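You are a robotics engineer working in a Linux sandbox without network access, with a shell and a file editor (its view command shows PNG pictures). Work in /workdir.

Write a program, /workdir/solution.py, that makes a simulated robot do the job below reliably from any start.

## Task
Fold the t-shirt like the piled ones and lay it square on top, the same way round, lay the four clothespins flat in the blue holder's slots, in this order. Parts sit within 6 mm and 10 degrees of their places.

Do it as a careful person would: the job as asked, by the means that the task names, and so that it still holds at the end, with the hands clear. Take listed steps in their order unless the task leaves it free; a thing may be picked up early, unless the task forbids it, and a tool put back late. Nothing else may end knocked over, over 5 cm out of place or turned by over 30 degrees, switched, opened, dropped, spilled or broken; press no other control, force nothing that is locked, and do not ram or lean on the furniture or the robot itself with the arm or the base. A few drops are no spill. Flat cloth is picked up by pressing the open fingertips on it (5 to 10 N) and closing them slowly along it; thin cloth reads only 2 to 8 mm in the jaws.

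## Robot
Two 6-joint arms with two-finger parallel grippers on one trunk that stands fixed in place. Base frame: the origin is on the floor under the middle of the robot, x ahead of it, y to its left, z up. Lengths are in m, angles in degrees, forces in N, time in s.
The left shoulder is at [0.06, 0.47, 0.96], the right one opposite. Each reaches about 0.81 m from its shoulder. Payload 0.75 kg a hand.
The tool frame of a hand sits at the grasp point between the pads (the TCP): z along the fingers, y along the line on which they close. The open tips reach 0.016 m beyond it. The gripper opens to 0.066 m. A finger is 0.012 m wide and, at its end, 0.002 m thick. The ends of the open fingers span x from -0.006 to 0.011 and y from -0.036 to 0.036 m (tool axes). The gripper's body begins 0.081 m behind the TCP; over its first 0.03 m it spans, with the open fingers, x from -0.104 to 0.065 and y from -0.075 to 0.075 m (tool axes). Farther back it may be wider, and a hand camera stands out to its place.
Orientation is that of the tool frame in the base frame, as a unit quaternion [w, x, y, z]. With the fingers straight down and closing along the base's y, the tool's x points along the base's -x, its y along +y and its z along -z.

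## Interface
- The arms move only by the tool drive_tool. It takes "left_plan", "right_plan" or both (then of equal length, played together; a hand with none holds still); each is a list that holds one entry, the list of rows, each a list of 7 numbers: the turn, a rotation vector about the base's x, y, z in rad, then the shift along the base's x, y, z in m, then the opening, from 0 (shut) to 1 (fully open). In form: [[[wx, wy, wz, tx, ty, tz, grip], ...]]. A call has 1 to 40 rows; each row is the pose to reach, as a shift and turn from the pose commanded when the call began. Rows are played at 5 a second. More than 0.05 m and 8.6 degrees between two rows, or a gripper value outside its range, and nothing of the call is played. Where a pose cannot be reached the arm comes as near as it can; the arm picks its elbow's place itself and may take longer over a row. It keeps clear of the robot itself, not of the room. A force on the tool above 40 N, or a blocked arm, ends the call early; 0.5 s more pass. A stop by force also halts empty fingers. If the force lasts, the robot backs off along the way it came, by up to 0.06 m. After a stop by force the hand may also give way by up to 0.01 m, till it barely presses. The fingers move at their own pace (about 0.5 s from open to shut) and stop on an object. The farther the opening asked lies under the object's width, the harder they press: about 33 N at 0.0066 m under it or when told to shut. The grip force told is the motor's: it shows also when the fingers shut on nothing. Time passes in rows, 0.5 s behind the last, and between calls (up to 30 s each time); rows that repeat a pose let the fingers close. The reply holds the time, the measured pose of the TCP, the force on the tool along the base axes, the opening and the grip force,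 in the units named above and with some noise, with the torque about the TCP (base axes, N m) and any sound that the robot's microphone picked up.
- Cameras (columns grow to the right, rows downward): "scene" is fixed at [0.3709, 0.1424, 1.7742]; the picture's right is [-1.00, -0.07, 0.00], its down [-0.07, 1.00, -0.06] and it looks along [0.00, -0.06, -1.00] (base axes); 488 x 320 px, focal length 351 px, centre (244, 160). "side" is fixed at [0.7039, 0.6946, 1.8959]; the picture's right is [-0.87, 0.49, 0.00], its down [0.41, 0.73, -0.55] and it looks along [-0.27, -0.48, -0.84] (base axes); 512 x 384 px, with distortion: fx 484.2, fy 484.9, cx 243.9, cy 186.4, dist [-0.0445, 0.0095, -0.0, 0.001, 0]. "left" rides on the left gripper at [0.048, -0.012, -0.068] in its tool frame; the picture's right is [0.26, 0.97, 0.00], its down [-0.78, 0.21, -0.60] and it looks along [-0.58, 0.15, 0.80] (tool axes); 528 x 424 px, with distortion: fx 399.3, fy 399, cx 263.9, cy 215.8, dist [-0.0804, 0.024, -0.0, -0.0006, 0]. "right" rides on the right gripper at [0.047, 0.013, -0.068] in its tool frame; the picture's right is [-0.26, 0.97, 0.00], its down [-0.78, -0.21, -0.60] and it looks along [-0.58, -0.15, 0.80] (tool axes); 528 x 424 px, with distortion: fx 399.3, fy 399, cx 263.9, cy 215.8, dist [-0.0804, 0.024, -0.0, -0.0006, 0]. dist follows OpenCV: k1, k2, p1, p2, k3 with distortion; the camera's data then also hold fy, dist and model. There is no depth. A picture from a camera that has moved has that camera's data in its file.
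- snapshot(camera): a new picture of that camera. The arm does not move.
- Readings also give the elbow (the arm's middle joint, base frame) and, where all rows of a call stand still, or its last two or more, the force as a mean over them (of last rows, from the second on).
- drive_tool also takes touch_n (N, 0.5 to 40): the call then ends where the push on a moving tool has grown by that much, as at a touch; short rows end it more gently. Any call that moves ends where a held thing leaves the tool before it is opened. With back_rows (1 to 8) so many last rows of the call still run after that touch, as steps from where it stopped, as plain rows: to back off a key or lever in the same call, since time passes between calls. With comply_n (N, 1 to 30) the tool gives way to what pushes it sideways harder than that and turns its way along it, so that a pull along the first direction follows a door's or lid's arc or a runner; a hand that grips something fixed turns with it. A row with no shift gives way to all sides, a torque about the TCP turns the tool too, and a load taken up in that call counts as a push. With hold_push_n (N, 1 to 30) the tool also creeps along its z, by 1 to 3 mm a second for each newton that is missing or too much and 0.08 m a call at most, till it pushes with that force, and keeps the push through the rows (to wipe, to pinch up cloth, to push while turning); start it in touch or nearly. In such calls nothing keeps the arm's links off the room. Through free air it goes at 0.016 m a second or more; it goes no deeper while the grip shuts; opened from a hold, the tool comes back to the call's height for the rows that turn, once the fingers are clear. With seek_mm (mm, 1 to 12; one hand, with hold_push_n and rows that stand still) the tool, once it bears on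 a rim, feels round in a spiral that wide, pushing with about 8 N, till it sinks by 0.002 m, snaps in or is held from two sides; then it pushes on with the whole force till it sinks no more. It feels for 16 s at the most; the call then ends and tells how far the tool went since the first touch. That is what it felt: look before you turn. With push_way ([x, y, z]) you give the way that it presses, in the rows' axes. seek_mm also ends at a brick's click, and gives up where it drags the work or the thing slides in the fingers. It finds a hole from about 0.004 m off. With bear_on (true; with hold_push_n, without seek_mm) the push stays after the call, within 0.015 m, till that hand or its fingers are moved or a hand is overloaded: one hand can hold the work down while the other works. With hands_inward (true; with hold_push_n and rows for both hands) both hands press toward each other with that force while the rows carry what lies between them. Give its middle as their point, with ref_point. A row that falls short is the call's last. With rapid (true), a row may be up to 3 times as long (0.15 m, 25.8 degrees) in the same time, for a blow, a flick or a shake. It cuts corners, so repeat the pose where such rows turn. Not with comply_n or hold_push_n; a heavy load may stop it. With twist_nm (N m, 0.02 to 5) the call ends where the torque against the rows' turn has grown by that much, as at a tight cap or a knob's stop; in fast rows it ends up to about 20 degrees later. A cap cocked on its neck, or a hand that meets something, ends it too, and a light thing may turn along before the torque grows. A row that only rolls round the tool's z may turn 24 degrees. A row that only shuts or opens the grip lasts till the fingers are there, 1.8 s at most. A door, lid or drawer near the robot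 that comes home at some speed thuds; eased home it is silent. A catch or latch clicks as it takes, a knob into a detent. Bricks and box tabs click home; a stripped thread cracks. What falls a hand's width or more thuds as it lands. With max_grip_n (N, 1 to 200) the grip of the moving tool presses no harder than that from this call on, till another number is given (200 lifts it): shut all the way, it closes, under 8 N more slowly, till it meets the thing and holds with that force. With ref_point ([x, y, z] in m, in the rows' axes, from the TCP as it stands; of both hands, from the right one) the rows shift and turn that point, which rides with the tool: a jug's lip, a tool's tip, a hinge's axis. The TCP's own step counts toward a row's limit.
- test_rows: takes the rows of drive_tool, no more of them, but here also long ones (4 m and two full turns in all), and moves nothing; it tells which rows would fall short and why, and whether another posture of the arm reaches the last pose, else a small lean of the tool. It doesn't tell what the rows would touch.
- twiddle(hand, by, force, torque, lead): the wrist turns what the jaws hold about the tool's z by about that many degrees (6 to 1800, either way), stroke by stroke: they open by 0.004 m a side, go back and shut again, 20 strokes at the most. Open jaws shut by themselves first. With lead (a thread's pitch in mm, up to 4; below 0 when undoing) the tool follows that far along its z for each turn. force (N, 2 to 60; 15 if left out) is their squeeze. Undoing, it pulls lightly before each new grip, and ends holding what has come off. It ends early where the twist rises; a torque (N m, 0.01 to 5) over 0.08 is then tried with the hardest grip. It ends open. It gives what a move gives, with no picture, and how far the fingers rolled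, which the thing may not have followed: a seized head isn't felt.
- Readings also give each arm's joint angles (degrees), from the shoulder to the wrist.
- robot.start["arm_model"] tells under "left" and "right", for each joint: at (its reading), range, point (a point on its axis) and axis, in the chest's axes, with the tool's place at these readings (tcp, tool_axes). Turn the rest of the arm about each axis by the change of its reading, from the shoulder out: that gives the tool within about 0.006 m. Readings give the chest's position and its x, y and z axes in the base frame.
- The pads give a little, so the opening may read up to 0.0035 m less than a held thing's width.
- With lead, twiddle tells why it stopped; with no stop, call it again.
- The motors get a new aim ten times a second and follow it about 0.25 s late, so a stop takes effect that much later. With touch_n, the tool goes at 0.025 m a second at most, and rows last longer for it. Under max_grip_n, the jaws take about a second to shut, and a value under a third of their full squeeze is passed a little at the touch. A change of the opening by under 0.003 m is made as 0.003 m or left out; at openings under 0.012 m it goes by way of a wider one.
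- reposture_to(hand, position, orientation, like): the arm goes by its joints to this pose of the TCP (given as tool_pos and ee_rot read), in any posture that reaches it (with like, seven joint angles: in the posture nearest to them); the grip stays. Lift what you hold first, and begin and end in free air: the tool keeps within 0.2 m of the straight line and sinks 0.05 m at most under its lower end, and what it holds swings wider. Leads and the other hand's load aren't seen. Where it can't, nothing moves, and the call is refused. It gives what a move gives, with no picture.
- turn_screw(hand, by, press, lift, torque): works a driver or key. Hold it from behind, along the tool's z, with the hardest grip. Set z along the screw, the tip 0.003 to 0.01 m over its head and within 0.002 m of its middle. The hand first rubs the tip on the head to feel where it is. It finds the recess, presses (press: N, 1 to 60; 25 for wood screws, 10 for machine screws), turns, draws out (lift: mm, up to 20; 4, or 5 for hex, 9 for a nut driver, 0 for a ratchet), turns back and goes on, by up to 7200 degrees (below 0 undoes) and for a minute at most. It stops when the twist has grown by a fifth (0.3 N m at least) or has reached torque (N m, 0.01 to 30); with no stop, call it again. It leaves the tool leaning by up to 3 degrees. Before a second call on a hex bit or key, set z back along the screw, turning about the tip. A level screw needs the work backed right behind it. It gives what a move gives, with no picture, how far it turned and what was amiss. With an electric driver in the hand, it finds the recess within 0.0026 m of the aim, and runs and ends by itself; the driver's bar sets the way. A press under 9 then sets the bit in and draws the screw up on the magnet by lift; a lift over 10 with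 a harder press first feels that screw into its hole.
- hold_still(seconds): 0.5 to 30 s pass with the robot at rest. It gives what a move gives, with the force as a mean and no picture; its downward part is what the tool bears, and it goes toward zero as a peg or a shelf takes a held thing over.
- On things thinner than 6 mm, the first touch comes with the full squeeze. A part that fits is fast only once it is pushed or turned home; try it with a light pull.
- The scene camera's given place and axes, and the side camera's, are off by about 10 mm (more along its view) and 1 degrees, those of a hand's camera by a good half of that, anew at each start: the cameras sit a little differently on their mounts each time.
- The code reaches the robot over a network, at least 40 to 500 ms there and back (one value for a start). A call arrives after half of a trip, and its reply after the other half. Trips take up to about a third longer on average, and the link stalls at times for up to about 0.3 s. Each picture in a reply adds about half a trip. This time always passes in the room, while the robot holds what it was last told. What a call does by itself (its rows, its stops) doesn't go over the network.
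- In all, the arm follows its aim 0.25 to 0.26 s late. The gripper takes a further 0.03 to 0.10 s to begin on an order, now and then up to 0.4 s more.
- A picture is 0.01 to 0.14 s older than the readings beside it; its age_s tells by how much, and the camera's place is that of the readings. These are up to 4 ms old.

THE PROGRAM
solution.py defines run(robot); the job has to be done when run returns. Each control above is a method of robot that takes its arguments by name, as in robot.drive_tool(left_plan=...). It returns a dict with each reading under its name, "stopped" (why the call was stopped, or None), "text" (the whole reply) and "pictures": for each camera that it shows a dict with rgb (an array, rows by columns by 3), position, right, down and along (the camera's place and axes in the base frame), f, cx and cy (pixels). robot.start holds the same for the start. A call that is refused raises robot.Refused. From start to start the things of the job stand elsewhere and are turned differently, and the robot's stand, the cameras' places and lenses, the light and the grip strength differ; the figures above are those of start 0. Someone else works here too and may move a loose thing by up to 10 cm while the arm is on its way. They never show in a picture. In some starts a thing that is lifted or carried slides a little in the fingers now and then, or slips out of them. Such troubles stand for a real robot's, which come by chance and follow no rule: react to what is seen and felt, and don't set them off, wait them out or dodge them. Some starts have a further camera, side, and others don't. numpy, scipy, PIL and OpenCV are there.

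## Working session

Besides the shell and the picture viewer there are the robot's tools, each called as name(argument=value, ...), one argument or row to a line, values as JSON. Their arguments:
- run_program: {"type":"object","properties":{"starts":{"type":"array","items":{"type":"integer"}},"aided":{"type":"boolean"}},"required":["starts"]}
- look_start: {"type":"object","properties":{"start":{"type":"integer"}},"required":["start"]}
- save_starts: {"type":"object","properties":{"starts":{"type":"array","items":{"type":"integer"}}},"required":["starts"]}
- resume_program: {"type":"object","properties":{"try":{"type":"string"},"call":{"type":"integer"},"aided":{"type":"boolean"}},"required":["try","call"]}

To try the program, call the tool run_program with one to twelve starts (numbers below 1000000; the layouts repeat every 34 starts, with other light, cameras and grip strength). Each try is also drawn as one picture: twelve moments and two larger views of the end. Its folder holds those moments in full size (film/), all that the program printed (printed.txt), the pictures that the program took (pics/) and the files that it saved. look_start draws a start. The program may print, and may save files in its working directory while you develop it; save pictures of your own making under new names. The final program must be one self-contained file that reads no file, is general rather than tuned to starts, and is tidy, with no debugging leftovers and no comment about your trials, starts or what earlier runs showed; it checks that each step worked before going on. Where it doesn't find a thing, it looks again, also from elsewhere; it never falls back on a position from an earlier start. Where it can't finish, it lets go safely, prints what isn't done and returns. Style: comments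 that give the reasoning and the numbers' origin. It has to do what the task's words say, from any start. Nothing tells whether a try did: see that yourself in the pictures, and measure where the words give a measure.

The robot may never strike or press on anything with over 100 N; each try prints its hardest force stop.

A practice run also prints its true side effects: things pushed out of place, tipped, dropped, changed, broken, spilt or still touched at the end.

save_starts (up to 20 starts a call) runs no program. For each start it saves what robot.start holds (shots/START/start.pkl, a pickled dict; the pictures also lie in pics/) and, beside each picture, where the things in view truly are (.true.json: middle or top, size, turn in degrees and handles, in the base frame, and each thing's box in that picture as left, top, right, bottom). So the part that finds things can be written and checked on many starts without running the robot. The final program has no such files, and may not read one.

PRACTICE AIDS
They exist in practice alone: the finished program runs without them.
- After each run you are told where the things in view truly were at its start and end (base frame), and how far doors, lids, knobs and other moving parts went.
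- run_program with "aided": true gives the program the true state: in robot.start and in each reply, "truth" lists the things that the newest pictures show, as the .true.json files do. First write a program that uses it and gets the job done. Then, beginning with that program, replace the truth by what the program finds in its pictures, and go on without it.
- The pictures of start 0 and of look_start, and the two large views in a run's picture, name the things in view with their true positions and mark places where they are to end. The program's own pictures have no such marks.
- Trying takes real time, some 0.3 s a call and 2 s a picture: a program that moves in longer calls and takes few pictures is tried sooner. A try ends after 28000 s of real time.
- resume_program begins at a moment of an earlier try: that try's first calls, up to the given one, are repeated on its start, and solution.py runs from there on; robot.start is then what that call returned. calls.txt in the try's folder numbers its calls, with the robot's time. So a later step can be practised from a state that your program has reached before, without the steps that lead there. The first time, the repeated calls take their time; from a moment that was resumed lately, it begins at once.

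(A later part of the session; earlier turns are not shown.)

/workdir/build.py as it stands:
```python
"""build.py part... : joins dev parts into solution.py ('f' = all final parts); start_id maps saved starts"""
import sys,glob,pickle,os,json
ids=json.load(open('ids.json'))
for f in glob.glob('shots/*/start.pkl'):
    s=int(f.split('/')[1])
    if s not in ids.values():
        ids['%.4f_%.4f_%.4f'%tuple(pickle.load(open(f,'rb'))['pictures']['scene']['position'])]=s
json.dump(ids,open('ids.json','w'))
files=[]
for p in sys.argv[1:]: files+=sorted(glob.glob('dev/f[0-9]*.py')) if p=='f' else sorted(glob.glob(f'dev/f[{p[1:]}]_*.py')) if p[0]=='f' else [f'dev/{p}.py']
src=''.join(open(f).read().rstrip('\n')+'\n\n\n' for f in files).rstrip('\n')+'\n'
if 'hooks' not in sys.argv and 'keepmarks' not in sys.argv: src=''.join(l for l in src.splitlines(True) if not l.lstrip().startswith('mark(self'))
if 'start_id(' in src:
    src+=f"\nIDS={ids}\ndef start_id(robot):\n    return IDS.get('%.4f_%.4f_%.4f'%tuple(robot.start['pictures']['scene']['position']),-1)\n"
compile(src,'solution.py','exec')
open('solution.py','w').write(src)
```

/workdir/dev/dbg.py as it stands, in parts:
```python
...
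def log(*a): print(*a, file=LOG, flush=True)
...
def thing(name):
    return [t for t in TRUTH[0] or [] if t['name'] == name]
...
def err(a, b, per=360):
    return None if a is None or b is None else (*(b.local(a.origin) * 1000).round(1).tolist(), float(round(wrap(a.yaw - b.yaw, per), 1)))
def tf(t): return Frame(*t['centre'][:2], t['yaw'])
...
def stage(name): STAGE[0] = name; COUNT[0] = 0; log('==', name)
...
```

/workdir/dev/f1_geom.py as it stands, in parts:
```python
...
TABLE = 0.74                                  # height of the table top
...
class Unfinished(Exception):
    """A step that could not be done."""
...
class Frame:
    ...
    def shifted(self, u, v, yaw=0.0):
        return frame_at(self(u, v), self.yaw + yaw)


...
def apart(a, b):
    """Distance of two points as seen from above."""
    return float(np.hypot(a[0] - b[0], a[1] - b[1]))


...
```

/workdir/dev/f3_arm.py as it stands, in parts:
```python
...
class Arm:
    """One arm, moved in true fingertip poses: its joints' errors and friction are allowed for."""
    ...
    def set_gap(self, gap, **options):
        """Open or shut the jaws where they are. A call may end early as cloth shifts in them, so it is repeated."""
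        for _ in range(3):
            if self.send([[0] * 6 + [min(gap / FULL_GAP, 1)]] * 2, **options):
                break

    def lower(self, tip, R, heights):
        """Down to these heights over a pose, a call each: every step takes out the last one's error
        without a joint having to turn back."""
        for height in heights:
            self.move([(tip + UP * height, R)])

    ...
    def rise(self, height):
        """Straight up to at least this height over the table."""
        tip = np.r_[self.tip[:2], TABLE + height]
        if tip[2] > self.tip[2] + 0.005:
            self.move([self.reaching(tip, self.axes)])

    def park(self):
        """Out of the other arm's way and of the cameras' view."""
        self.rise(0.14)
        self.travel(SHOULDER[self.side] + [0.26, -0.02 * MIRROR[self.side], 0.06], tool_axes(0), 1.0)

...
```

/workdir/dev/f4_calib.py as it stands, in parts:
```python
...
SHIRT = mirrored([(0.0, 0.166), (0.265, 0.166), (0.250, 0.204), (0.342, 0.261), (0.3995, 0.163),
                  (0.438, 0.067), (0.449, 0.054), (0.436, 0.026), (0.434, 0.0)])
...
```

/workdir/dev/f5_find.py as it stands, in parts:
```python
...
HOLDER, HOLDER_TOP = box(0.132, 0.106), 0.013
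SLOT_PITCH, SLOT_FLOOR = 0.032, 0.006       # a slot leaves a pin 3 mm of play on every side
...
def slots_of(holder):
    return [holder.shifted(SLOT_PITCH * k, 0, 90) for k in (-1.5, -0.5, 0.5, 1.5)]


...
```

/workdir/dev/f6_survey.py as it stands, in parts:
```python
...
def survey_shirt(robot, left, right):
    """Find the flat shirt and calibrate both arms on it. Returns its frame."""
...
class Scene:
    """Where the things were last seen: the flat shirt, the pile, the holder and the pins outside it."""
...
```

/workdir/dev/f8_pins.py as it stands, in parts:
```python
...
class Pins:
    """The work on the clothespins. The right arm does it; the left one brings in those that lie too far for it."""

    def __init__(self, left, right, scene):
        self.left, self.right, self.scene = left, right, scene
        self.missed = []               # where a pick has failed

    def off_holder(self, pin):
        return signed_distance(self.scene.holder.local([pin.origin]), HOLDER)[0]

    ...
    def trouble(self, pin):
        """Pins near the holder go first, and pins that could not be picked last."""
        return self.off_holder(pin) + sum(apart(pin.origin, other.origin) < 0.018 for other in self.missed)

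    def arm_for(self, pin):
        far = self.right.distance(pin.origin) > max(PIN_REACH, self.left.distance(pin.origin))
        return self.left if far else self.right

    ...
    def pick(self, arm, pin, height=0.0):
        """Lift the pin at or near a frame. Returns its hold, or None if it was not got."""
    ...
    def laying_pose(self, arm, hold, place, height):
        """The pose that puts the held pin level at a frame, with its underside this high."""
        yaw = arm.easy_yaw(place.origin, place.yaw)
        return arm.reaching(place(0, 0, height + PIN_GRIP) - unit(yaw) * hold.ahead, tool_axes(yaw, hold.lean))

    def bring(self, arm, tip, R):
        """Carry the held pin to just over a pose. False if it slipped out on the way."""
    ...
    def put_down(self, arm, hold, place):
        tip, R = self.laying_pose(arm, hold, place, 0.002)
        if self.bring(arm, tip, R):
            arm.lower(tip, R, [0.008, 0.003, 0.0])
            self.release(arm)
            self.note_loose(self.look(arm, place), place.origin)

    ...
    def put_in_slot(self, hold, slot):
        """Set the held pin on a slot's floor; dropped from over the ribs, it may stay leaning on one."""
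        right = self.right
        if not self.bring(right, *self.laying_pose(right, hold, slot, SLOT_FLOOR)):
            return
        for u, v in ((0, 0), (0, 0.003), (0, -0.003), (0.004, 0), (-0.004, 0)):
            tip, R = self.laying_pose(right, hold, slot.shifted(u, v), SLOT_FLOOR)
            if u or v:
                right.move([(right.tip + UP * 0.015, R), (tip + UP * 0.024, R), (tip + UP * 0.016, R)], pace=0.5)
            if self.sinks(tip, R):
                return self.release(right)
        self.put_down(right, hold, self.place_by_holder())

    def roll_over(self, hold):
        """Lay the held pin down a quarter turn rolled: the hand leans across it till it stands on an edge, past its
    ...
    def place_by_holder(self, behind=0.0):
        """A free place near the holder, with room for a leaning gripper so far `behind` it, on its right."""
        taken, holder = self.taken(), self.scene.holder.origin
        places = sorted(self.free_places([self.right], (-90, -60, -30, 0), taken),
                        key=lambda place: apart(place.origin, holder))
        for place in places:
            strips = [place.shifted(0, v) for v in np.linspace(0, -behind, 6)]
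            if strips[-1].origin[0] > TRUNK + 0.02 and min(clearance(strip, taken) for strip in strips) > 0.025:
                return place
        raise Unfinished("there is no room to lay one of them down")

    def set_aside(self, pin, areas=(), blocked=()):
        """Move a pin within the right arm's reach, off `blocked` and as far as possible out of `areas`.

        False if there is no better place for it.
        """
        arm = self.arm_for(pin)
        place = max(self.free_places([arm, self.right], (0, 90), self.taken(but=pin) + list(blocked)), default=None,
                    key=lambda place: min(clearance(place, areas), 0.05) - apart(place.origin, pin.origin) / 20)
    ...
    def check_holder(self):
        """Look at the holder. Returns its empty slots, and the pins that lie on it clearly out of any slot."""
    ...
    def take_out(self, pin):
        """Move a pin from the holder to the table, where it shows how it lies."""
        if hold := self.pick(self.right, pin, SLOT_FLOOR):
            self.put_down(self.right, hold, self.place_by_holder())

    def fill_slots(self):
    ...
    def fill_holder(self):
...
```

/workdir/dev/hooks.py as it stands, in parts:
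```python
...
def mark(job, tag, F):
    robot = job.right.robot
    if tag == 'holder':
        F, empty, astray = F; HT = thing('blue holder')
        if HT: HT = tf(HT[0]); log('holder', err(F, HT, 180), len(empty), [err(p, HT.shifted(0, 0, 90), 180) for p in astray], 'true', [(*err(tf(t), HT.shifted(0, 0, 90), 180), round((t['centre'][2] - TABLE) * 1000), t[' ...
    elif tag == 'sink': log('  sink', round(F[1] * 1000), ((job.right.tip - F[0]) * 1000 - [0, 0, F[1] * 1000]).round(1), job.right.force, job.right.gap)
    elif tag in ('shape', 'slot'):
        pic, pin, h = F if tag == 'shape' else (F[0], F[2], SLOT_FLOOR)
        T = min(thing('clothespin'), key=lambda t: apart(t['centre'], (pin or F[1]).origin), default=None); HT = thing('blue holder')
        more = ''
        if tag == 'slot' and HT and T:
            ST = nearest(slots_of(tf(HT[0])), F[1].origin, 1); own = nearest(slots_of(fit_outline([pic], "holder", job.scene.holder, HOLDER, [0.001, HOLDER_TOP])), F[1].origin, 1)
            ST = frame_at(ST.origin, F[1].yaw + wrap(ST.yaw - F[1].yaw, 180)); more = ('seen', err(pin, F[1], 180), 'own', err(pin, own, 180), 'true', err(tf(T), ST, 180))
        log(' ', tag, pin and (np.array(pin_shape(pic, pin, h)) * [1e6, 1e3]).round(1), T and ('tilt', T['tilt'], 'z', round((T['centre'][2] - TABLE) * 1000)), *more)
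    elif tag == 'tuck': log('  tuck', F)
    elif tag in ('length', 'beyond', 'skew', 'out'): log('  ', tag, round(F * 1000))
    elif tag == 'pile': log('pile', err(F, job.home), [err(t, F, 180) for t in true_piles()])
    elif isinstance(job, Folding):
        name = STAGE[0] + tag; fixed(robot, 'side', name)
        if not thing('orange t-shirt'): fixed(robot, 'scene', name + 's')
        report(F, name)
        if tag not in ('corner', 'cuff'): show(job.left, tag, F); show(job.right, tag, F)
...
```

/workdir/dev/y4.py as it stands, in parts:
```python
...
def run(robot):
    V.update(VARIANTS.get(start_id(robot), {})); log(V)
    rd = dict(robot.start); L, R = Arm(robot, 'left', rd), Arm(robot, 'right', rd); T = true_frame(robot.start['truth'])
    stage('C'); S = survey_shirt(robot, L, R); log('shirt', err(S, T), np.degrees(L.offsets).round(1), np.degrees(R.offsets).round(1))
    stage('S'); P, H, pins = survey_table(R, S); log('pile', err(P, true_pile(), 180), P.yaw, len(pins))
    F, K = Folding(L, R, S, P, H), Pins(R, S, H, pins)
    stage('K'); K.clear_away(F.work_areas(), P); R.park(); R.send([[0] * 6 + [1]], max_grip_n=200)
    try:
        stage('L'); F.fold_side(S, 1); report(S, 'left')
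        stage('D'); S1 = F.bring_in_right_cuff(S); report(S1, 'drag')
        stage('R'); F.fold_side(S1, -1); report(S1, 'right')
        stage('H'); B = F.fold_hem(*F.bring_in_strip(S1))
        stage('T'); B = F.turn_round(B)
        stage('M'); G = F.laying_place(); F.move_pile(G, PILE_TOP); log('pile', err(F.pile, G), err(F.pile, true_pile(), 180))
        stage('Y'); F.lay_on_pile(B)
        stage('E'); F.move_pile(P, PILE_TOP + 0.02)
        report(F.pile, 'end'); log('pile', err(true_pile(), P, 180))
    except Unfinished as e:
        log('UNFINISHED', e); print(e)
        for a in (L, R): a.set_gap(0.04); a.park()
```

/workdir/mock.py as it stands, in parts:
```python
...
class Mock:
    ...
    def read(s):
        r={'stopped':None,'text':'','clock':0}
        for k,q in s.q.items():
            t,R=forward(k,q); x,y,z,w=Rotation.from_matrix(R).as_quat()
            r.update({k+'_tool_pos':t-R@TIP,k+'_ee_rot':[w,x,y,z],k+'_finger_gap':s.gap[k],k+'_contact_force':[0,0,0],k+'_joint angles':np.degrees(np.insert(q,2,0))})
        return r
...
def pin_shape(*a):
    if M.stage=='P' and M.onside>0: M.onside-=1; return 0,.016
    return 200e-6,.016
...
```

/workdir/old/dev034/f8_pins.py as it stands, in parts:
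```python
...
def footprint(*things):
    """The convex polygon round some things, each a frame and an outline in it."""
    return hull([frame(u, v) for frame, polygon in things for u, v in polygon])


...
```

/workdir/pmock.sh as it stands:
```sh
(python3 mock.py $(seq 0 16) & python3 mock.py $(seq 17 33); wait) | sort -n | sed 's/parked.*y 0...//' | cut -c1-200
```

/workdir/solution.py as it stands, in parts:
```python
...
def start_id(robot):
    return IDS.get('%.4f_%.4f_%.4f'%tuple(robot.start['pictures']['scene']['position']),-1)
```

```bash
cd /workdir; python3 - <<'E'
s=open('dev/f8_pins.py').read()
def rep(a,b,n=1):
    global s
    assert s.count(a)==n,(a,s.count(a)); s=s.replace(a,b)
rep('''        right = self.right
        if abs(hold.lean) > 5:         # leaning along the pin as well, the gripper would meet the table
            return self.put_down(right, hold, self.place_by_holder())
        place = self.place_by_holder(behind=0.16)
''','''        right, place = self.right, self.place_by_holder(behind=0.16)
        if not place or abs(hold.lean) > 5:            # leaning along the pin as well, the gripper would meet the table
            return self.put_by_holder(hold)
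''')
rep('''                return place
        raise Unfinished("there is no room to lay one of them down")
''','''                return place

    def put_by_holder(self, hold):
        """Lay the held pin on the table, to be taken again after the others."""
        place = self.place_by_holder()
        if not place:
            raise Unfinished("there is no room to lay one of them down")
        self.put_down(self.right, hold, place)
        self.put_off.append(place)
''')
rep("        self.put_down(right, hold, self.place_by_holder())\n","        self.put_by_holder(hold)\n")
rep("            self.put_down(self.right, hold, self.place_by_holder())\n","            self.put_by_holder(hold)\n")
rep("self.missed = []               # where a pick has failed","self.put_off = []              # the places of pins that have given trouble")
s=s.replace("self.missed","self.put_off")
rep('''"""Pins near the holder go first, and pins that could not be picked last."""''','''"""Pins near the holder go first, and those that have given trouble last."""''')
rep('''        """A free place near the holder, with room for a leaning gripper so far `behind` it, on its right."""''','''        """The free place nearest the holder that has room for a leaning gripper so far `behind` it, or None."""''')
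open('dev/f8_pins.py','w').write(s)
s=open('mock.py').read()
s=s.replace('''    if M.stage=='P' and M.onside>0: M.onside-=1; return 0,.016''','''    if M.stage=='P' and M.onside>0 and len(M.pins)-sum(apart(p.origin,M.holder.origin)<.06 for p in M.pins)==1: M.onside-=1; return 0,.016''')
open('mock.py','w').write(s)
E
PONLY=1 ONSIDE=1 python3 mock.py 9 15 24 & PONLY=1 ONSIDE=1 python3 mock.py 27 28 32; wait
cat > dev/y8.py <<'E'
VARIANTS = {}
def true_state(tag):
    HT = thing('blue holder')
    if HT: HT = tf(HT[0]).shifted(0, 0, 90); log('STATE', tag, [(*err(tf(t), HT, 180), round((t['centre'][2] - TABLE) * 1000), t['tilt']) for t in thing('clothespin')])
_taken = Pins.taken
def taken(self, but=None): return _taken(self, but) + [footprint((self.scene.shirt, SHIRT))] * KEEP[0]
Pins.taken = taken; KEEP = [0]
@guarded
def run(robot):
    reading = dict(robot.start); stage('C')
    left, right = Arm(robot, "left", reading), Arm(robot, "right", reading)
    scene = Scene(right, survey_shirt(robot, left, right))
    pins = Pins(left, right, scene)
    KEEP[0] = 1
    for pin in list(scene.loose):
        if pins.arm_for(pin) is left: pins.set_aside(pin)
    KEEP[0] = 0
    def fill(tag):
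        try: pins.fill_holder()
        except Unfinished as e: log('UNFINISHED', e)
        pins.check_holder(); true_state(tag)
    fill('first')
    rng = np.random.default_rng(start_id(robot) + 5)
    for cycle in range(2):
        stage('QR'[cycle]); slots = slots_of(scene.holder); k = rng.permutation(4)
        # one on its side
        if hold := pins.pick(right, slots[k[0]], SLOT_FLOOR): pins.roll_over(hold); true_state('rolled')
        # one dropped off its place
        if hold := pins.pick(right, slots[k[1]], SLOT_FLOOR):
            off = [(0, 0.007), (0.007, 0), (0, -0.007), (0.012, 0.003, 12)][(start_id(robot) + 2 * cycle) % 4]
            tip, R = pins.laying_pose(right, hold, slots[k[1]].shifted(*off), HOLDER_TOP)
            pins.bring(right, tip, R); right.lower(tip, R, [0.008, 0.003, 0.001]); right.set_gap(0.026); right.rise(0.05); log('dropped at', off)
        # one put with a wrong idea of the slot
        if hold := pins.pick(right, slots[k[2]], SLOT_FLOOR):
            off = [(0, 0.0055), (0.005, 0), (0, -0.0055), (-0.005, 0)][(start_id(robot) + cycle) % 4]
            log('put at', off); pins.put_in_slot(hold, slots[k[2]].shifted(*off))
        pins.check_holder(); true_state('messed')
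        _stage = stage
        globals()['stage'] = lambda n: _stage('UV'[cycle])
        fill('repaired'); globals()['stage'] = _stage
    right.park()
E
python3 build.py f dbg hooks y8
```

```text
27 parked 3 in [] y 0.16 ok ['l', 'r', 'r', 'r', 'r', 'r', 'r', 'r'] 175 22 506 {}
9 parked 2 in [] y 0.16 ok ['r', 'r', 'r', 'r', 'r', 'r', 'r'] 151 20 514 {'K:rnear': -253, 'P:rnear': -238, 'P:rlow': -8}
28 parked 2 in [] y 0.16 ok ['r', 'l', 'r', 'r', 'r', 'r', 'r'] 153 20 555 {'P:rlow': -8}
15 parked 3 in [] y 0.16 ok ['l', 'r', 'r', 'r', 'r', 'r', 'r', 'r'] 176 22 598 {'P:rlow': -8}
32 parked 3 in [] y 0.16 ok ['r', 'l', 'r', 'r', 'r', 'r', 'r', 'r'] 174 22 558 {'P:rlow': -8}
24 parked 2 in [] y 0.16 ok ['r', 'r', 'r', 'r', 'r', 'r', 'r'] 152 20 578 {'P:rnear': -234, 'P:rlow': -8}
```

```bash
cd /workdir; sed -i '/^    KEEP\[0\] = 0$/d' dev/y8.py; python3 build.py f dbg hooks y8
```

```text
(no output)
```

run_program(
  starts=[0,2,3,7,8,12,14,17,25,33],
  aided=true,
)

```text
start 0: the program ran to its end; ended at 791 s after 636 calls; force stops 0; side effects: none; picture: runs/036_start0/film.png
truly, at the start (base frame, m): orange t-shirt middle [0.581, 0.391, 0.742], its own corners (two of the hem, then the upper outer ends) [[0.353, 0.22, 0.742], [0.346, 0.553, 0.742], [0.691, 0.646, 0.743], [0.701, 0.141, 0.743]], the middle of its top edge [0.784, 0.395, 0.742], 100% lying open; blue holder middle [0.405, -0.156, 0.746], turned -85.0 degrees; clothespin middle [0.363, -0.016, 0.748], turned 87.0 degrees; clothespin middle [0.309, -0.093, 0.748], turned 89.0 degrees; clothespin middle [0.469, -0.035, 0.748], turned 138.0 degrees; clothespin middle [0.467, 0.111, 0.748], turned -178.0 degrees; folded orange t-shirt middle [0.677, -0.062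, 0.771], turned -59.0 degrees; folded orange t-shirt middle [0.682, -0.057, 0.75], turned -61.0 degrees
truly, at the end (base frame, m): orange t-shirt middle [0.581, 0.391, 0.742], its own corners (two of the hem, then the upper outer ends) [[0.353, 0.22, 0.742], [0.346, 0.553, 0.742], [0.691, 0.646, 0.743], [0.701, 0.141, 0.743]], the middle of its top edge [0.784, 0.395, 0.742], 100% lying open; blue holder middle [0.4, -0.154, 0.746], turned -87.0 degrees; clothespin middle [0.4, -0.17, 0.754], turned 2.0 degrees; clothespin middle [0.401, -0.106, 0.757], turned 5.0 degrees; clothespin middle [0.4, -0.138, 0.754], turned -178.0 degrees; clothespin middle [0.401, -0.203, 0.754], turned 3.0 degrees

start 2: the program ran to its end; ended at 682 s after 501 calls; force stops 0; side effects: none; picture: runs/036_start2/film.png
truly, at the start (base frame, m): orange t-shirt middle [0.568, 0.251, 0.742], its own corners (two of the hem, then the upper outer ends) [[0.337, 0.084, 0.742], [0.337, 0.417, 0.742], [0.683, 0.503, 0.743], [0.683, -0.002, 0.743]], the middle of its top edge [0.771, 0.251, 0.742], 100% lying open; blue holder middle [0.438, -0.229, 0.746], turned 90.0 degrees; clothespin middle [0.355, -0.104, 0.748], turned 86.0 degrees; clothespin middle [0.433, 0.002, 0.748], turned 1.0 degrees; clothespin middle [0.422, -0.072, 0.748], turned 112.0 degrees; clothespin middle [0.49, -0.103, 0.748], turned -110.0 degrees; folded orange t-shirt middle [0.66, -0.131, 0.771], turned -93.0 degrees; folded orange t-shirt middle [0.67, -0.131, 0.75], turned -95.0 degrees
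truly, at the end (base frame, m): orange t-shirt middle [0.568, 0.251, 0.742], its own corners (two of the hem, then the upper outer ends) [[0.337, 0.084, 0.742], [0.337, 0.417, 0.742], [0.683, 0.503, 0.743], [0.683, -0.002, 0.743]], the middle of its top edge [0.771, 0.251, 0.742], 100% lying open; blue holder middle [0.435, -0.237, 0.746], turned 89.0 degrees; clothespin middle [0.435, -0.283, 0.754], turned -1.0 degrees; clothespin middle [0.431, -0.252, 0.757], turned -1.0 degrees; clothespin middle [0.436, -0.22, 0.754], turned 1.0 degrees; clothespin middle [0.437, -0.19, 0.754], turned 179.0 degrees

start 3: the program ran to its end; ended at 1071 s after 715 calls; force stops 0; side effects: none; picture: runs/036_start3/film.png
truly, at the start (base frame, m): orange t-shirt middle [0.529, 0.22, 0.742], its own corners (two of the hem, then the upper outer ends) [[0.301, 0.049, 0.742], [0.294, 0.382, 0.742], [0.639, 0.475, 0.743], [0.649, -0.03, 0.743]], the middle of its top edge [0.732, 0.224, 0.742], 100% lying open; blue holder middle [0.382, -0.278, 0.746], turned -179.0 degrees; clothespin middle [0.299, -0.152, 0.748], turned 86.0 degrees; clothespin middle [0.26, -0.214, 0.748], turned 98.0 degrees; clothespin middle [0.332, -0.046, 0.748], turned -66.0 degrees; clothespin middle [0.418, -0.129, 0.748], turned 59.0 degrees; folded orange t-shirt middle [0.617, -0.207, 0.771], turned -73.0 degrees; folded orange t-shirt middle [0.627, -0.196, 0.75], turned -76.0 degrees
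truly, at the end (base frame, m): orange t-shirt middle [0.529, 0.22, 0.742], its own corners (two of the hem, then the upper outer ends) [[0.301, 0.049, 0.742], [0.294, 0.382, 0.742], [0.639, 0.475, 0.743], [0.649, -0.03, 0.743]], the middle of its top edge [0.732, 0.224, 0.742], 100% lying open; blue holder middle [0.375, -0.271, 0.746], turned -166.0 degrees; clothespin middle [0.422, -0.258, 0.754], turned 104.0 degrees; clothespin middle [0.328, -0.285, 0.754], turned 104.0 degrees; clothespin middle [0.359, -0.276, 0.754], turned -77.0 degrees; clothespin middle [0.392, -0.267, 0.754], turned 103.0 degrees; mustard pot middle [0.347, 0.579, 0.757], turned 90.0 degrees; pepper pot middle [0.307, 0.634, 0.768], turned 90.0 degrees; salt pot middle [0.382, 0.634, 0.768], turned 90.0 degrees; egg spoon middle [0.345, 0.685, 0.748], turned -88.0 degrees; egg spoon middle [0.345, 0.734, 0.748], turned -92.0 degrees

start 7: the program ran to its end; ended at 951 s after 655 calls; force stops 0; side effects: none; picture: runs/036_start7/film.png
truly, at the start (base frame, m): orange t-shirt middle [0.591, 0.224, 0.742], its own corners (two of the hem, then the upper outer ends) [[0.344, 0.081, 0.742], [0.377, 0.413, 0.742], [0.73, 0.464, 0.743], [0.681, -0.038, 0.743]], the middle of its top edge [0.793, 0.205, 0.742], 100% lying open; blue holder middle [0.397, -0.291, 0.746], turned -90.0 degrees; clothespin middle [0.339, -0.139, 0.748], turned -91.0 degrees; clothespin middle [0.411, -0.025, 0.748], turned -121.0 degrees; clothespin middle [0.502, -0.282, 0.748], turned -96.0 degrees; clothespin middle [0.492, -0.131, 0.748], turned -128.0 degrees; folded orange t-shirt middle [0.732, -0.201, 0.771], turned -84.0 degrees
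truly, at the end (base frame, m): orange t-shirt middle [0.591, 0.224, 0.742], its own corners (two of the hem, then the upper outer ends) [[0.344, 0.081, 0.742], [0.377, 0.413, 0.742], [0.73, 0.464, 0.743], [0.681, -0.038, 0.743]], the middle of its top edge [0.793, 0.205, 0.742], 100% lying open; blue holder middle [0.393, -0.3, 0.746], turned -89.0 degrees; clothespin middle [0.393, -0.286, 0.754], turned -178.0 degrees; clothespin middle [0.393, -0.253, 0.754], turned -178.0 degrees; clothespin middle [0.396, -0.348, 0.754], turned -180.0 degrees; clothespin middle [0.393, -0.316, 0.754], turned -179.0 degrees; mustard pot middle [0.397, 0.579, 0.757], turned 90.0 degrees; pepper pot middle [0.357, 0.634, 0.768], turned 90.0 degrees; salt pot middle [0.432, 0.634, 0.768], turned 90.0 degrees; egg spoon middle [0.395, 0.685, 0.748], turned -88.0 degrees; egg spoon middle [0.395, 0.734, 0.748], turned -92.0 degrees; egg cup middle [0.359, 0.797, 0.758], turned 90.0 degrees; egg cup middle [0.431, 0.797, 0.758], turned 90.0 degrees

start 8: the program ran to its end; ended at 1583 s after 997 calls; force stops 0; side effects: none; picture: runs/036_start8/film.png
truly, at the start (base frame, m): orange t-shirt middle [0.529, 0.226, 0.742], its own corners (two of the hem, then the upper outer ends) [[0.289, 0.071, 0.742], [0.306, 0.404, 0.742], [0.656, 0.472, 0.743], [0.631, -0.032, 0.743]], the middle of its top edge [0.732, 0.216, 0.742], 100% lying open; blue holder middle [0.374, -0.328, 0.746], turned 3.0 degrees; clothespin middle [0.285, -0.097, 0.748], turned -122.0 degrees; clothespin middle [0.346, -0.082, 0.748], turned -99.0 degrees; clothespin middle [0.37, -0.189, 0.748], turned 106.0 degrees; clothespin middle [0.428, -0.154, 0.748], turned -96.0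 degrees; folded orange t-shirt middle [0.666, -0.239, 0.771], turned -80.0 degrees; folded orange t-shirt middle [0.677, -0.228, 0.75], turned -83.0 degrees
truly, at the end (base frame, m): orange t-shirt middle [0.529, 0.226, 0.742], its own corners (two of the hem, then the upper outer ends) [[0.289, 0.071, 0.742], [0.306, 0.404, 0.742], [0.656, 0.472, 0.743], [0.631, -0.032, 0.743]], the middle of its top edge [0.732, 0.216, 0.742], 100% lying open; blue holder middle [0.376, -0.326, 0.746], turned 3.0 degrees; clothespin middle [0.521, -0.36, 0.748], turned 179.0 degrees; clothespin middle [0.441, -0.203, 0.747], turned -90.0 degrees; clothespin middle [0.327, -0.329, 0.753], turned 94.0 degrees; clothespin middle [0.36, -0.329, 0.754], turned -88.0 degrees; mustard pot middle [0.347, 0.579, 0.757], turned 90.0 degrees; pepper pot middle [0.307, 0.634, 0.768], turned 90.0 degrees; salt pot middle [0.382, 0.634, 0.768], turned 90.0 degrees; egg spoon middle [0.344, 0.686, 0.748], turned -88.0 degrees; egg spoon middle [0.344, 0.734, 0.748], turned -92.0 degrees

start 12: the program ran to its end; ended at 1173 s after 727 calls; force stops 2, the hardest at 46 N; side effects: none; picture: runs/036_start12/film.png
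truly, at the start (base frame, m): orange t-shirt middle [0.534, 0.217, 0.742], its own corners (two of the hem, then the upper outer ends) [[0.306, 0.047, 0.742], [0.3, 0.379, 0.742], [0.645, 0.471, 0.743], [0.653, -0.033, 0.743]], the middle of its top edge [0.737, 0.221, 0.742], 100% lying open; blue holder middle [0.361, -0.315, 0.746], turned -164.0 degrees; clothespin middle [0.279, -0.071, 0.748], turned 82.0 degrees; clothespin middle [0.326, -0.051, 0.748], turned -90.0 degrees; clothespin middle [0.407, -0.035, 0.748], turned 102.0 degrees; clothespin middle [0.358, -0.17, 0.748], turned -82.0 degrees; folded orange t-shirt middle [0.627, -0.218, 0.771], turned -80.0 degrees; folded orange t-shirt middle [0.638, -0.206, 0.75], turned -82.0 degrees
truly, at the end (base frame, m): orange t-shirt middle [0.534, 0.217, 0.742], its own corners (two of the hem, then the upper outer ends) [[0.306, 0.047, 0.742], [0.3, 0.379, 0.742], [0.645, 0.471, 0.743], [0.653, -0.033, 0.743]], the middle of its top edge [0.737, 0.221, 0.742], 100% lying open; blue holder middle [0.361, -0.316, 0.746], turned -167.0 degrees; clothespin middle [0.347, -0.319, 0.754], turned 102.0 degrees; clothespin middle [0.378, -0.312, 0.754], turned -76.0 degrees; clothespin middle [0.408, -0.306, 0.754], turned 102.0 degrees; clothespin middle [0.315, -0.328, 0.754], turned -77.0 degrees; mustard pot middle [0.347, 0.579, 0.757], turned 90.0 degrees

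start 14: the program ran to its end; ended at 826 s after 606 calls; force stops 0; side effects: none; picture: runs/036_start14/film.png
truly, at the start (base frame, m): orange t-shirt middle [0.564, 0.273, 0.742], its own corners (two of the hem, then the upper outer ends) [[0.327, 0.114, 0.742], [0.338, 0.447, 0.742], [0.687, 0.522, 0.743], [0.671, 0.017, 0.743]], the middle of its top edge [0.767, 0.267, 0.742], 100% lying open; blue holder middle [0.413, -0.245, 0.746], turned -123.0 degrees; clothespin middle [0.351, -0.078, 0.748], turned 95.0 degrees; clothespin middle [0.399, -0.089, 0.748], turned -82.0 degrees; clothespin middle [0.445, -0.081, 0.748], turned 91.0 degrees; clothespin middle [0.537, 0.023, 0.748], turned -107.0 degrees; folded orange t-shirt middle [0.653, -0.185, 0.771], turned -95.0 degrees
truly, at the end (base frame, m): orange t-shirt middle [0.564, 0.273, 0.742], its own corners (two of the hem, then the upper outer ends) [[0.327, 0.114, 0.742], [0.338, 0.447, 0.742], [0.687, 0.522, 0.743], [0.671, 0.017, 0.743]], the middle of its top edge [0.767, 0.267, 0.742], 100% lying open; blue holder middle [0.4, -0.258, 0.746], turned -124.0 degrees; clothespin middle [0.413, -0.246, 0.758], turned -33.0 degrees; clothespin middle [0.372, -0.298, 0.754], turned 149.0 degrees; clothespin middle [0.39, -0.27, 0.754], turned -34.0 degrees; clothespin middle [0.426, -0.217, 0.754], turned -34.0 degrees; mustard pot middle [0.397, 0.629, 0.757], turned 90.0 degrees; pepper pot middle [0.357, 0.684, 0.768], turned 90.0 degrees; salt pot middle [0.432, 0.684, 0.768], turned 90.0 degrees

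start 17: the program ran to its end; ended at 750 s after 482 calls; force stops 0; side effects: none; picture: runs/036_start17/film.png
truly, at the start (base frame, m): orange t-shirt middle [0.495, 0.208, 0.742], its own corners (two of the hem, then the upper outer ends) [[0.277, 0.025, 0.742], [0.251, 0.357, 0.742], [0.59, 0.469, 0.743], [0.629, -0.034, 0.743]], the middle of its top edge [0.697, 0.224, 0.742], 100% lying open; blue holder middle [0.289, -0.309, 0.746], turned -82.0 degrees; clothespin middle [0.324, -0.051, 0.748], turned 109.0 degrees; clothespin middle [0.254, -0.03, 0.748], turned -71.0 degrees; clothespin middle [0.256, -0.148, 0.748], turned 64.0 degrees; clothespin middle [0.391, -0.198, 0.748], turned -75.0 degrees; folded orange t-shirt middle [0.63, -0.215, 0.771], turned -70.0 degrees; folded orange t-shirt middle [0.639, -0.206, 0.75], turned -72.0 degrees
truly, at the end (base frame, m): orange t-shirt middle [0.495, 0.208, 0.742], its own corners (two of the hem, then the upper outer ends) [[0.277, 0.025, 0.742], [0.251, 0.357, 0.742], [0.59, 0.469, 0.743], [0.629, -0.034, 0.743]], the middle of its top edge [0.697, 0.224, 0.742], 100% lying open; blue holder middle [0.289, -0.311, 0.746], turned -82.0 degrees; clothespin middle [0.288, -0.33, 0.757], turned 7.0 degrees; clothespin middle [0.297, -0.359, 0.754], turned -172.0 degrees; clothespin middle [0.286, -0.295, 0.754], turned 8.0 degrees; clothespin middle [0.286, -0.263, 0.757], turned -172.0 degrees; mustard pot middle [0.297, 0.579, 0.757], turned 90.0 degrees; breakfast tray middle [0.497, 0.783, 0.751], turned -90.0 degrees

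start 25: the program ran to its end; ended at 1302 s after 900 calls; force stops 0; side effects: none; picture: runs/036_start25/film.png
truly, at the start (base frame, m): orange t-shirt middle [0.518, 0.201, 0.742], its own corners (two of the hem, then the upper outer ends) [[0.287, 0.034, 0.742], [0.286, 0.367, 0.742], [0.633, 0.453, 0.743], [0.633, -0.052, 0.743]], the middle of its top edge [0.721, 0.201, 0.742], 100% lying open; blue holder middle [0.36, -0.295, 0.746], turned -93.0 degrees; clothespin middle [0.31, -0.116, 0.748], turned 73.0 degrees; clothespin middle [0.357, -0.111, 0.748], turned -92.0 degrees; clothespin middle [0.467, -0.176, 0.748], turned 113.0 degrees; clothespin middle [0.398, -0.019, 0.748], turned -155.0 degrees; folded orange t-shirt middle [0.655, -0.235, 0.771], turned -89.0 degrees; folded orange t-shirt middle [0.665, -0.231, 0.75], turned -92.0 degrees
truly, at the end (base frame, m): orange t-shirt middle [0.518, 0.201, 0.742], its own corners (two of the hem, then the upper outer ends) [[0.287, 0.034, 0.742], [0.286, 0.367, 0.742], [0.633, 0.453, 0.743], [0.633, -0.052, 0.743]], the middle of its top edge [0.721, 0.201, 0.742], 100% lying open; blue holder middle [0.357, -0.295, 0.746], turned -94.0 degrees; clothespin middle [0.357, -0.311, 0.754], turned -4.0 degrees; clothespin middle [0.359, -0.279, 0.754], turned 176.0 degrees; clothespin middle [0.353, -0.343, 0.754], turned -4.0 degrees; clothespin middle [0.358, -0.246, 0.754], turned 175.0 degrees; mustard pot middle [0.347, 0.579, 0.757], turned 90.0 degrees; pepper pot middle [0.307, 0.634, 0.768], turned 90.0 degrees; salt pot middle [0.382, 0.634, 0.768], turned 90.0 degrees; egg spoon middle [0.344, 0.686, 0.748], turned -88.0 degrees

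start 33: the program ran to its end; ended at 776 s after 596 calls; force stops 0; side effects: none; picture: runs/036_start33/film.png
truly, at the start (base frame, m): orange t-shirt middle [0.438, 0.225, 0.742], its own corners (two of the hem, then the upper outer ends) [[0.209, 0.056, 0.742], [0.204, 0.389, 0.742], [0.55, 0.479, 0.743], [0.556, -0.023, 0.743]], the middle of its top edge [0.641, 0.228, 0.742], 100% lying open; blue holder middle [0.286, -0.255, 0.746], turned -79.0 degrees; clothespin middle [0.251, -0.063, 0.748], turned 94.0 degrees; clothespin middle [0.302, -0.114, 0.748], turned -94.0 degrees; clothespin middle [0.354, -0.117, 0.748], turned 87.0 degrees; clothespin middle [0.411, -0.098, 0.748], turned -64.0 degrees; folded orange t-shirt middle [0.604, -0.144, 0.771], turned -105.0 degrees; folded orange t-shirt middle [0.614, -0.143, 0.75], turned -107.0 degrees
truly, at the end (base frame, m): orange t-shirt middle [0.438, 0.225, 0.742], its own corners (two of the hem, then the upper outer ends) [[0.209, 0.056, 0.742], [0.204, 0.389, 0.742], [0.55, 0.479, 0.743], [0.556, -0.023, 0.743]], the middle of its top edge [0.641, 0.228, 0.742], 100% lying open; blue holder middle [0.287, -0.258, 0.746], turned -78.0 degrees; clothespin middle [0.296, -0.305, 0.754], turned 12.0 degrees; clothespin middle [0.278, -0.21, 0.754], turned -169.0 degrees; clothespin middle [0.285, -0.242, 0.754], turned 11.0 degrees; clothespin middle [0.289, -0.276, 0.754], turned -168.0 degrees; mustard pot middle [0.297, 0.629, 0.757], turned 90.0 degrees; salt pot middle [0.332, 0.684, 0.768], turned 90.0 degrees; pepper pot middle [0.257, 0.684, 0.768], turned 90.0 degrees; egg spoon middle [0.294, 0.736, 0.748], turned -88.0 degrees; egg spoon middle [0.294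, 0.784, 0.748], turned -92.0 degrees
```

```bash
cd /workdir; for s in 0 2 3 7 8 12 14 17 25 33; do echo "#### $s"; grep -E '^(STATE|UNFIN|dropped|put at|Trace)' runs/036_start$s/log.txt | cut -c1-170; done
```

```text
#### 0
STATE first [(-0.1, -16.0, 1.0, 14, 0), (0.4, 48.1, 0.0, 14, 0), (0.2, 17.0, 0.0, 14, 0), (0.6, -48.2, 1.0, 14, 0)]
STATE rolled [(-0.1, -16.0, 1.0, 14, 0), (0.4, 48.1, 0.0, 14, 0), (0.2, 17.0, 0.0, 14, 0), (122.6, -52.7, -5.0, 7, 90)]
dropped at (0, 0.007)
put at (0, 0.0055)
STATE messed [(-0.1, -16.0, 0.0, 14, 0), (0.4, 49.1, 0.0, 14, 0), (1.2, 17.0, 1.0, 13, 90), (121.3, -57.6, -5.0, 7, 90)]
STATE repaired [(-0.1, -16.0, 1.0, 14, 0), (-0.6, 49.2, 0.0, 14, 0), (1.1, 16.0, 0.0, 14, 180), (0.6, -48.2, 0.0, 14, 180)]
STATE rolled [(118.8, -49.4, -3.0, 7, 90), (0.4, 49.1, 0.0, 14, 0), (1.1, 16.0, -1.0, 14, 180), (-0.4, -48.1, 0.0, 14, 180)]
dropped at (0, -0.007)
put at (0.005, 0)
STATE messed [(121.6, -49.4, -2.0, 7, 90), (4.6, 48.8, 3.0, 18, 5), (1.8, 15.9, -1.0, 14, 180), (-0.5, -47.0, 0.0, 13, 90)]
STATE repaired [(-0.8, -16.0, -1.0, 14, 180), (3.5, 47.9, 2.0, 17, 5), (0.8, 16.0, -1.0, 14, 180), (-1.6, -49.0, 0.0, 14, 180)]
#### 2
STATE first [(-1.9, 50.0, -1.0, 14, 0), (-0.3, 15.0, 0.0, 14, 0), (-0.8, -14.0, -1.0, 14, 0), (-1.2, -46.0, 1.0, 14, 0)]
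STATE rolled [(-2.7, 47.9, 0.0, 14, 0), (-0.5, 14.0, 1.0, 14, 0), (-1.4, -16.1, 0.0, 14, 0), (-118.4, 9.9, 2.0, 7, 90)]
dropped at (0, -0.007)
put at (0, -0.0055)
STATE messed [(-2.8, 48.0, -1.0, 14, 0), (-1.3, 18.0, -1.0, 14, 0), (-1.7, -17.0, 0.0, 14, 0), (-120.2, 9.9, 1.0, 7, 90)]
STATE repaired [(-1.8, 48.0, -1.0, 14, 0), (-0.3, 17.0, -2.0, 14, 0), (-1.7, -18.0, 0.0, 14, 0), (-1.2, -47.0, 0.0, 14, 180)]
STATE rolled [(-117.4, 21.0, 1.0, 7, 90), (-0.3, 17.0, -2.0, 14, 0), (-1.7, -18.0, 0.0, 14, 0), (-1.2, -47.0, 0.0, 14, 180)]
dropped at (0, 0.007)
put at (-0.005, 0)
STATE messed [(-118.4, 19.9, 1.0, 7, 90), (3.7, 15.1, 0.0, 17, 5), (-0.7, -17.0, 2.0, 14, 0), (-1.2, -47.0, 0.0, 14, 180)]
STATE repaired [(-0.8, 46.0, 0.0, 14, 180), (3.7, 15.1, 0.0, 17, 5), (-0.7, -17.0, 2.0, 14, 0), (-1.2, -47.0, 0.0, 14, 180)]
#### 3
STATE first [(0.5, -15.0, 0.0, 14, 0), (-1.6, -46.0, -1.0, 14, 0), (-0.3, 49.0, 1.0, 14, 0), (-1.4, 18.1, 0.0, 14, 0)]
STATE rolled [(0.4, -16.0, 0.0, 14, 0), (-2.6, -46.9, -1.0, 14, 0), (-117.5, 45.1, -3.0, 7, 90), (-1.4, 18.1, 0.0, 14, 0)]
dropped at (0.012, 0.003, 12)
put at (-0.005, 0)
STATE messed [(-10.2, -23.5, 10.0, 20, 67), (-1.5, -48.0, -1.0, 14, 0), (-115.7, 47.1, -4.0, 7, 90), (5.8, 15.7, -2.0, 18, 5)]
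STATE repaired [(-2.8, 49.9, 0.0, 14, 180), (-2.8, -47.6, 1.0, 14, 0), (-2.4, -14.8, 0.0, 14, 180), (-0.8, 18.7, -1.0, 14, 0)]
STATE rolled [(-123.2, 79.8, -13.0, 7, 90), (-3.0, -48.6, 1.0, 14, 0), (-2.6, -15.8, 0.0, 14, 180), (-1.0, 17.7, -1.0, 14, 0)]
dropped at (0.007, 0)
put at (0, 0.0055)
STATE messed [(-121.1, 84.8, -14.0, 7, 90), (-7.2, -45.6, -1.0, 18, 5), (-0.5, -18.4, 0.0, 14, 180), (-0.5, 18.7, -1.0, 14, 0)]
STATE repaired [(-1.2, 48.7, 0.0, 14, 0), (2.2, -49.0, 0.0, 14, 0), (1.0, -16.7, -1.0, 14, 180), (0.2, 17.5, -1.0, 14, 0)]
#### 7
STATE first [(2.0, 15.0, 2.0, 14, 0), (2.0, -48.0, 1.0, 14, 0), (1.0, 47.0, 1.0, 14, 0), (1.0, -16.0, 0.0, 14, 0)]
STATE rolled [(120.3, -39.1, -2.0, 7, 90), (1.2, -48.0, 1.0, 14, 0), (1.8, 47.0, 0.0, 14, 0), (0.7, -15.0, -1.0, 14, 0)]
dropped at (0.012, 0.003, 12)
put at (-0.005, 0)
STATE messed [(123.0, -35.0, -1.0, 7, 90), (-3.0, -46.0, 0.0, 14, 0), (2.0, 48.0, 1.0, 14, 0), (12.0, -14.0, 9.0, 19, 10)]
STATE repaired [(1.3, 15.0, 1.0, 14, 180), (-0.8, -47.0, 1.0, 14, 0), (1.8, 48.0, 2.0, 14, 0), (-0.3, -16.0, 0.0, 14, 0)]
STATE rolled [(121.3, -51.3, -4.0, 7, 90), (-0.6, -47.0, 1.0, 14, 0), (2.6, 46.9, 1.0, 14, 0), (-0.6, -16.0, -1.0, 14, 0)]
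dropped at (0.007, 0)
put at (0, 0.0055)
STATE messed [(121.2, -52.3, -4.0, 7, 90), (-0.7, -50.0, 0.0, 16, 59), (7.7, 47.8, -1.0, 18, 5), (-0.6, -16.0, -1.0, 14, 0)]
STATE repaired [(0.2, 14.0, 1.0, 14, 0), (0.8, 47.0, 1.0, 14, 0), (2.2, -48.0, -1.0, 14, 0), (-0.3, -16.0, 0.0, 14, 0)]
#### 8
STATE first [(1.1, -17.1, 1.0, 14, 0), (0.5, -48.1, 0.0, 14, 0), (-0.5, 47.1, -1.0, 14, 0), (-0.2, 15.0, 1.0, 14, 0)]
STATE rolled [(0.1, -17.0, 1.0, 14, 0), (121.3, -54.4, -3.0, 7, 90), (-1.5, 47.1, -1.0, 14, 0), (-1.2, 15.1, 1.0, 14, 0)]
dropped at (0, 0.007)
put at (0, 0.0055)
STATE messed [(0.1, -18.0, 0.0, 13, 90), (121.4, -53.4, -3.0, 7, 90), (-0.5, 47.1, -2.0, 14, 0), (-2.1, 18.1, -1.0, 14, 0)]
UNFINISHED not all of them are in the holder
STATE repaired [(0.1, -18.0, 0.0, 13, 90), (121.2, -75.4, -4.0, 7, 90), (-0.5, 47.1, -2.0, 14, 0), (-2.1, 18.1, -1.0, 14, 0)]
STATE rolled [(-41.5, -143.0, 86.0, 8, 180), (121.2, -75.4, -4.0, 7, 90), (-0.5, 47.1, -2.0, 14, 0), (-2.1, 18.1, -1.0, 14, 0)]
dropped at (0, -0.007)
STATE messed [(-41.5, -143.0, 86.0, 8, 180), (121.2, -75.4, -4.0, 7, 90), (-0.4, 49.1, 1.0, 13, 90), (-2.2, 16.1, -1.0, 14, 0)]
UNFINISHED not all of them are in the holder
STATE repaired [(-41.5, -143.0, 86.0, 8, 180), (119.4, -71.3, -3.0, 7, 90), (-0.4, 49.1, 1.0, 13, 90), (-2.2, 16.1, -1.0, 14, 0)]
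#### 12
STATE first [(-0.6, -16.5, -1.0, 14, 0), (-0.9, 14.8, -1.0, 14, 0), (-2.3, 46.4, -1.0, 14, 0), (-0.9, -46.6, 0.0, 14, 0)]
STATE rolled [(-0.6, -16.5, -1.0, 14, 0), (-0.9, 14.8, -1.0, 14, 0), (-2.3, 46.4, -1.0, 14, 0), (-117.1, 96.0, -14.0, 7, 90)]
dropped at (0, 0.007)
put at (0, 0.0055)
STATE messed [(-0.7, -19.4, 1.0, 14, 0), (0.2, 17.5, 1.0, 16, 62), (-2.0, 45.8, 0.0, 14, 0), (-120.8, 94.0, -12.0, 7, 90)]
STATE repaired [(-0.7, -19.4, 1.0, 14, 0), (0.2, 17.5, 1.0, 14, 180), (-2.7, 47.1, 0.0, 14, 0), (-0.2, -46.3, 0.0, 14, 180)]
STATE rolled [(-118.9, 94.2, -15.0, 7, 90), (-0.1, 17.5, 2.0, 14, 180), (-2.5, 46.8, 1.0, 14, 0), (0.6, -46.3, 1.0, 14, 180)]
dropped at (0, -0.007)
put at (0.005, 0)
STATE messed [(-118.1, 93.0, -15.0, 7, 90), (0.2, 18.4, 1.0, 14, 180), (-97.1, 1.9, 77.0, 8, 0), (0.1, -48.3, 0.0, 13, 90)]
STATE repaired [(-0.2, -14.3, -1.0, 14, 180), (-0.1, 17.5, 1.0, 14, 180), (0.8, 48.0, -1.0, 14, 0), (1.3, -47.5, 0.0, 14, 0)]
#### 14
STATE first [(1.6, 14.1, 0.0, 14, 0), (-0.0, -47.7, -1.0, 14, 0), (-0.5, -15.8, -1.0, 14, 0), (-1.4, 48.0, 0.0, 14, 0)]
STATE rolled [(1.0, 15.0, 0.0, 14, 0), (-0.6, -46.9, -1.0, 14, 0), (-1.0, -15.0, -1.0, 14, 0), (118.7, -2.8, 3.0, 7, 90)]
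dropped at (0, -0.007)
put at (0, -0.0055)
STATE messed [(1.3, 17.8, 0.0, 14, 0), (-0.6, -47.4, 1.0, 13, 90), (0.3, -13.0, 0.0, 13, 90), (119.2, 5.6, 4.0, 7, 90)]
STATE repaired [(1.3, 17.8, 1.0, 14, 0), (-0.0, -48.3, -1.0, 14, 0), (-0.8, -15.0, 0.0, 14, 180), (0.0, 48.3, 1.0, 14, 180)]
STATE rolled [(0.2, 18.0, 0.0, 14, 0), (-0.9, -48.3, -1.0, 14, 0), (-2.4, -14.7, 0.0, 14, 180), (118.3, 8.8, 4.0, 7, 90)]
dropped at (0, 0.007)
put at (-0.005, 0)
STATE messed [(4.9, 17.8, 1.0, 18, 5), (0.5, -49.1, 3.0, 14, 0), (-0.8, -15.0, 0.0, 14, 180), (119.7, 15.6, 5.0, 7, 90)]
STATE repaired [(4.1, 17.2, 1.0, 18, 5), (-0.8, -48.8, 3.0, 14, 0), (-1.6, -15.5, 0.0, 14, 180), (-1.4, 48.5, 0.0, 14, 0)]
#### 17
STATE first [(-0.1, -15.1, -1.0, 14, 0), (-0.6, -47.4, -1.0, 14, 0), (0.2, 16.1, 0.0, 14, 0), (2.6, 47.1, 0.0, 14, 0)]
STATE rolled [(-0.1, -15.1, -1.0, 14, 0), (-0.6, -47.4, -1.0, 14, 0), (131.3, -7.3, -8.0, 7, 90), (2.6, 47.1, 0.0, 14, 0)]
dropped at (0.007, 0)
put at (0.005, 0)
STATE messed [(8.0, -15.3, 0.0, 18, 5), (-0.6, -47.4, -2.0, 14, 0), (131.3, -7.3, -8.0, 7, 90), (4.7, 47.8, 0.0, 17, 5)]
STATE repaired [(2.9, -15.5, 0.0, 14, 0), (-0.6, -47.4, -1.0, 14, 0), (1.1, 15.0, -1.0, 14, 180), (3.8, 48.9, 0.0, 17, 5)]
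STATE rolled [(2.9, -15.5, 0.0, 14, 0), (-0.6, -47.4, -1.0, 14, 0), (132.1, -8.5, -9.0, 7, 90), (3.8, 48.9, 0.0, 17, 5)]
dropped at (0.012, 0.003, 12)
put at (0, -0.0055)
STATE messed [(-3.6, -18.7, -1.0, 17, 7), (12.6, -47.2, 11.0, 21, 0), (132.2, -7.5, -9.0, 7, 90), (3.7, 48.0, 0.0, 17, 5)]
STATE repaired [(-3.6, -18.7, -1.0, 17, 8), (1.2, -48.6, 0.0, 14, 0), (-0.7, 16.3, 0.0, 14, 0), (3.7, 48.0, 0.0, 17, 5)]
#### 25
STATE first [(-1.2, -16.1, 0.0, 14, 0), (-0.8, 16.0, -1.0, 14, 0), (0.5, -47.0, 0.0, 14, 0), (0.4, 49.1, -1.0, 14, 0)]
STATE rolled [(-1.2, -16.1, 0.0, 14, 0), (-0.8, 16.0, -1.0, 14, 0), (120.0, -15.7, 4.0, 7, 90), (0.4, 49.1, -1.0, 14, 0)]
dropped at (0.007, 0)
put at (0.005, 0)
STATE messed [(-4.4, -12.2, 0.0, 18, 5), (-0.8, 16.0, -1.0, 14, 0), (121.9, -14.6, 4.0, 7, 90), (-1.6, 50.0, -2.0, 14, 0)]
STATE repaired [(-4.4, -12.2, 0.0, 18, 5), (-0.8, 16.0, -1.0, 14, 0), (0.5, -47.0, 0.0, 14, 180), (-1.6, 50.0, -2.0, 14, 0)]
STATE rolled [(118.6, 10.2, 8.0, 8, 0), (-0.8, 16.0, -1.0, 14, 0), (0.5, -47.0, 0.0, 14, 180), (-1.6, 50.0, -2.0, 14, 0)]
dropped at (0.012, 0.003, 12)
put at (0, -0.0055)
STATE messed [(118.6, 10.2, 8.0, 8, 0), (-10.7, 12.5, 11.0, 21, 0), (-0.4, -50.1, -1.0, 16, 120), (-1.6, 50.0, -2.0, 14, 0)]
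STATE repaired [(1.1, -16.0, 0.0, 14, 0), (0.9, 16.1, 0.0, 14, 0), (-0.6, -48.2, 0.0, 14, 0), (-2.4, 49.0, -1.0, 14, 0)]
#### 33
STATE first [(-0.3, -48.8, 0.0, 14, 0), (0.7, 45.7, 1.0, 14, 0), (1.7, 13.9, 0.0, 14, 0), (0.7, -17.5, 1.0, 14, 0)]
STATE rolled [(129.1, -1.7, -11.0, 7, 90), (-0.2, 45.9, 1.0, 14, 0), (1.7, 13.9, 0.0, 14, 0), (0.7, -17.5, 1.0, 14, 0)]
dropped at (0.007, 0)
put at (0.005, 0)
STATE messed [(128.2, -2.7, -12.0, 7, 90), (5.3, 49.0, -1.0, 18, 5), (4.7, 17.4, -1.0, 18, 5), (0.4, -17.5, 0.0, 14, 0)]
STATE repaired [(-1.0, -47.8, 0.0, 14, 180), (1.6, 17.0, -1.0, 14, 0), (1.2, 48.8, 0.0, 14, 0), (-0.6, -17.3, 0.0, 14, 0)]
STATE rolled [(-1.0, -47.8, 0.0, 14, 180), (115.8, -61.4, -14.0, 7, 90), (1.2, 48.8, 0.0, 14, 0), (0.4, -17.5, 1.0, 14, 0)]
dropped at (0.012, 0.003, 12)
put at (0, -0.0055)
STATE messed [(-1.0, -47.8, 0.0, 14, 180), (116.2, -59.5, -14.0, 7, 90), (12.6, 49.5, 12.0, 21, 0), (-1.8, -18.0, 0.0, 14, 0)]
STATE repaired [(-1.0, -47.8, 0.0, 14, 180), (1.2, 48.8, -1.0, 14, 180), (1.4, 16.1, -1.0, 14, 0), (-1.8, -18.0, 0.0, 14, 0)]
```

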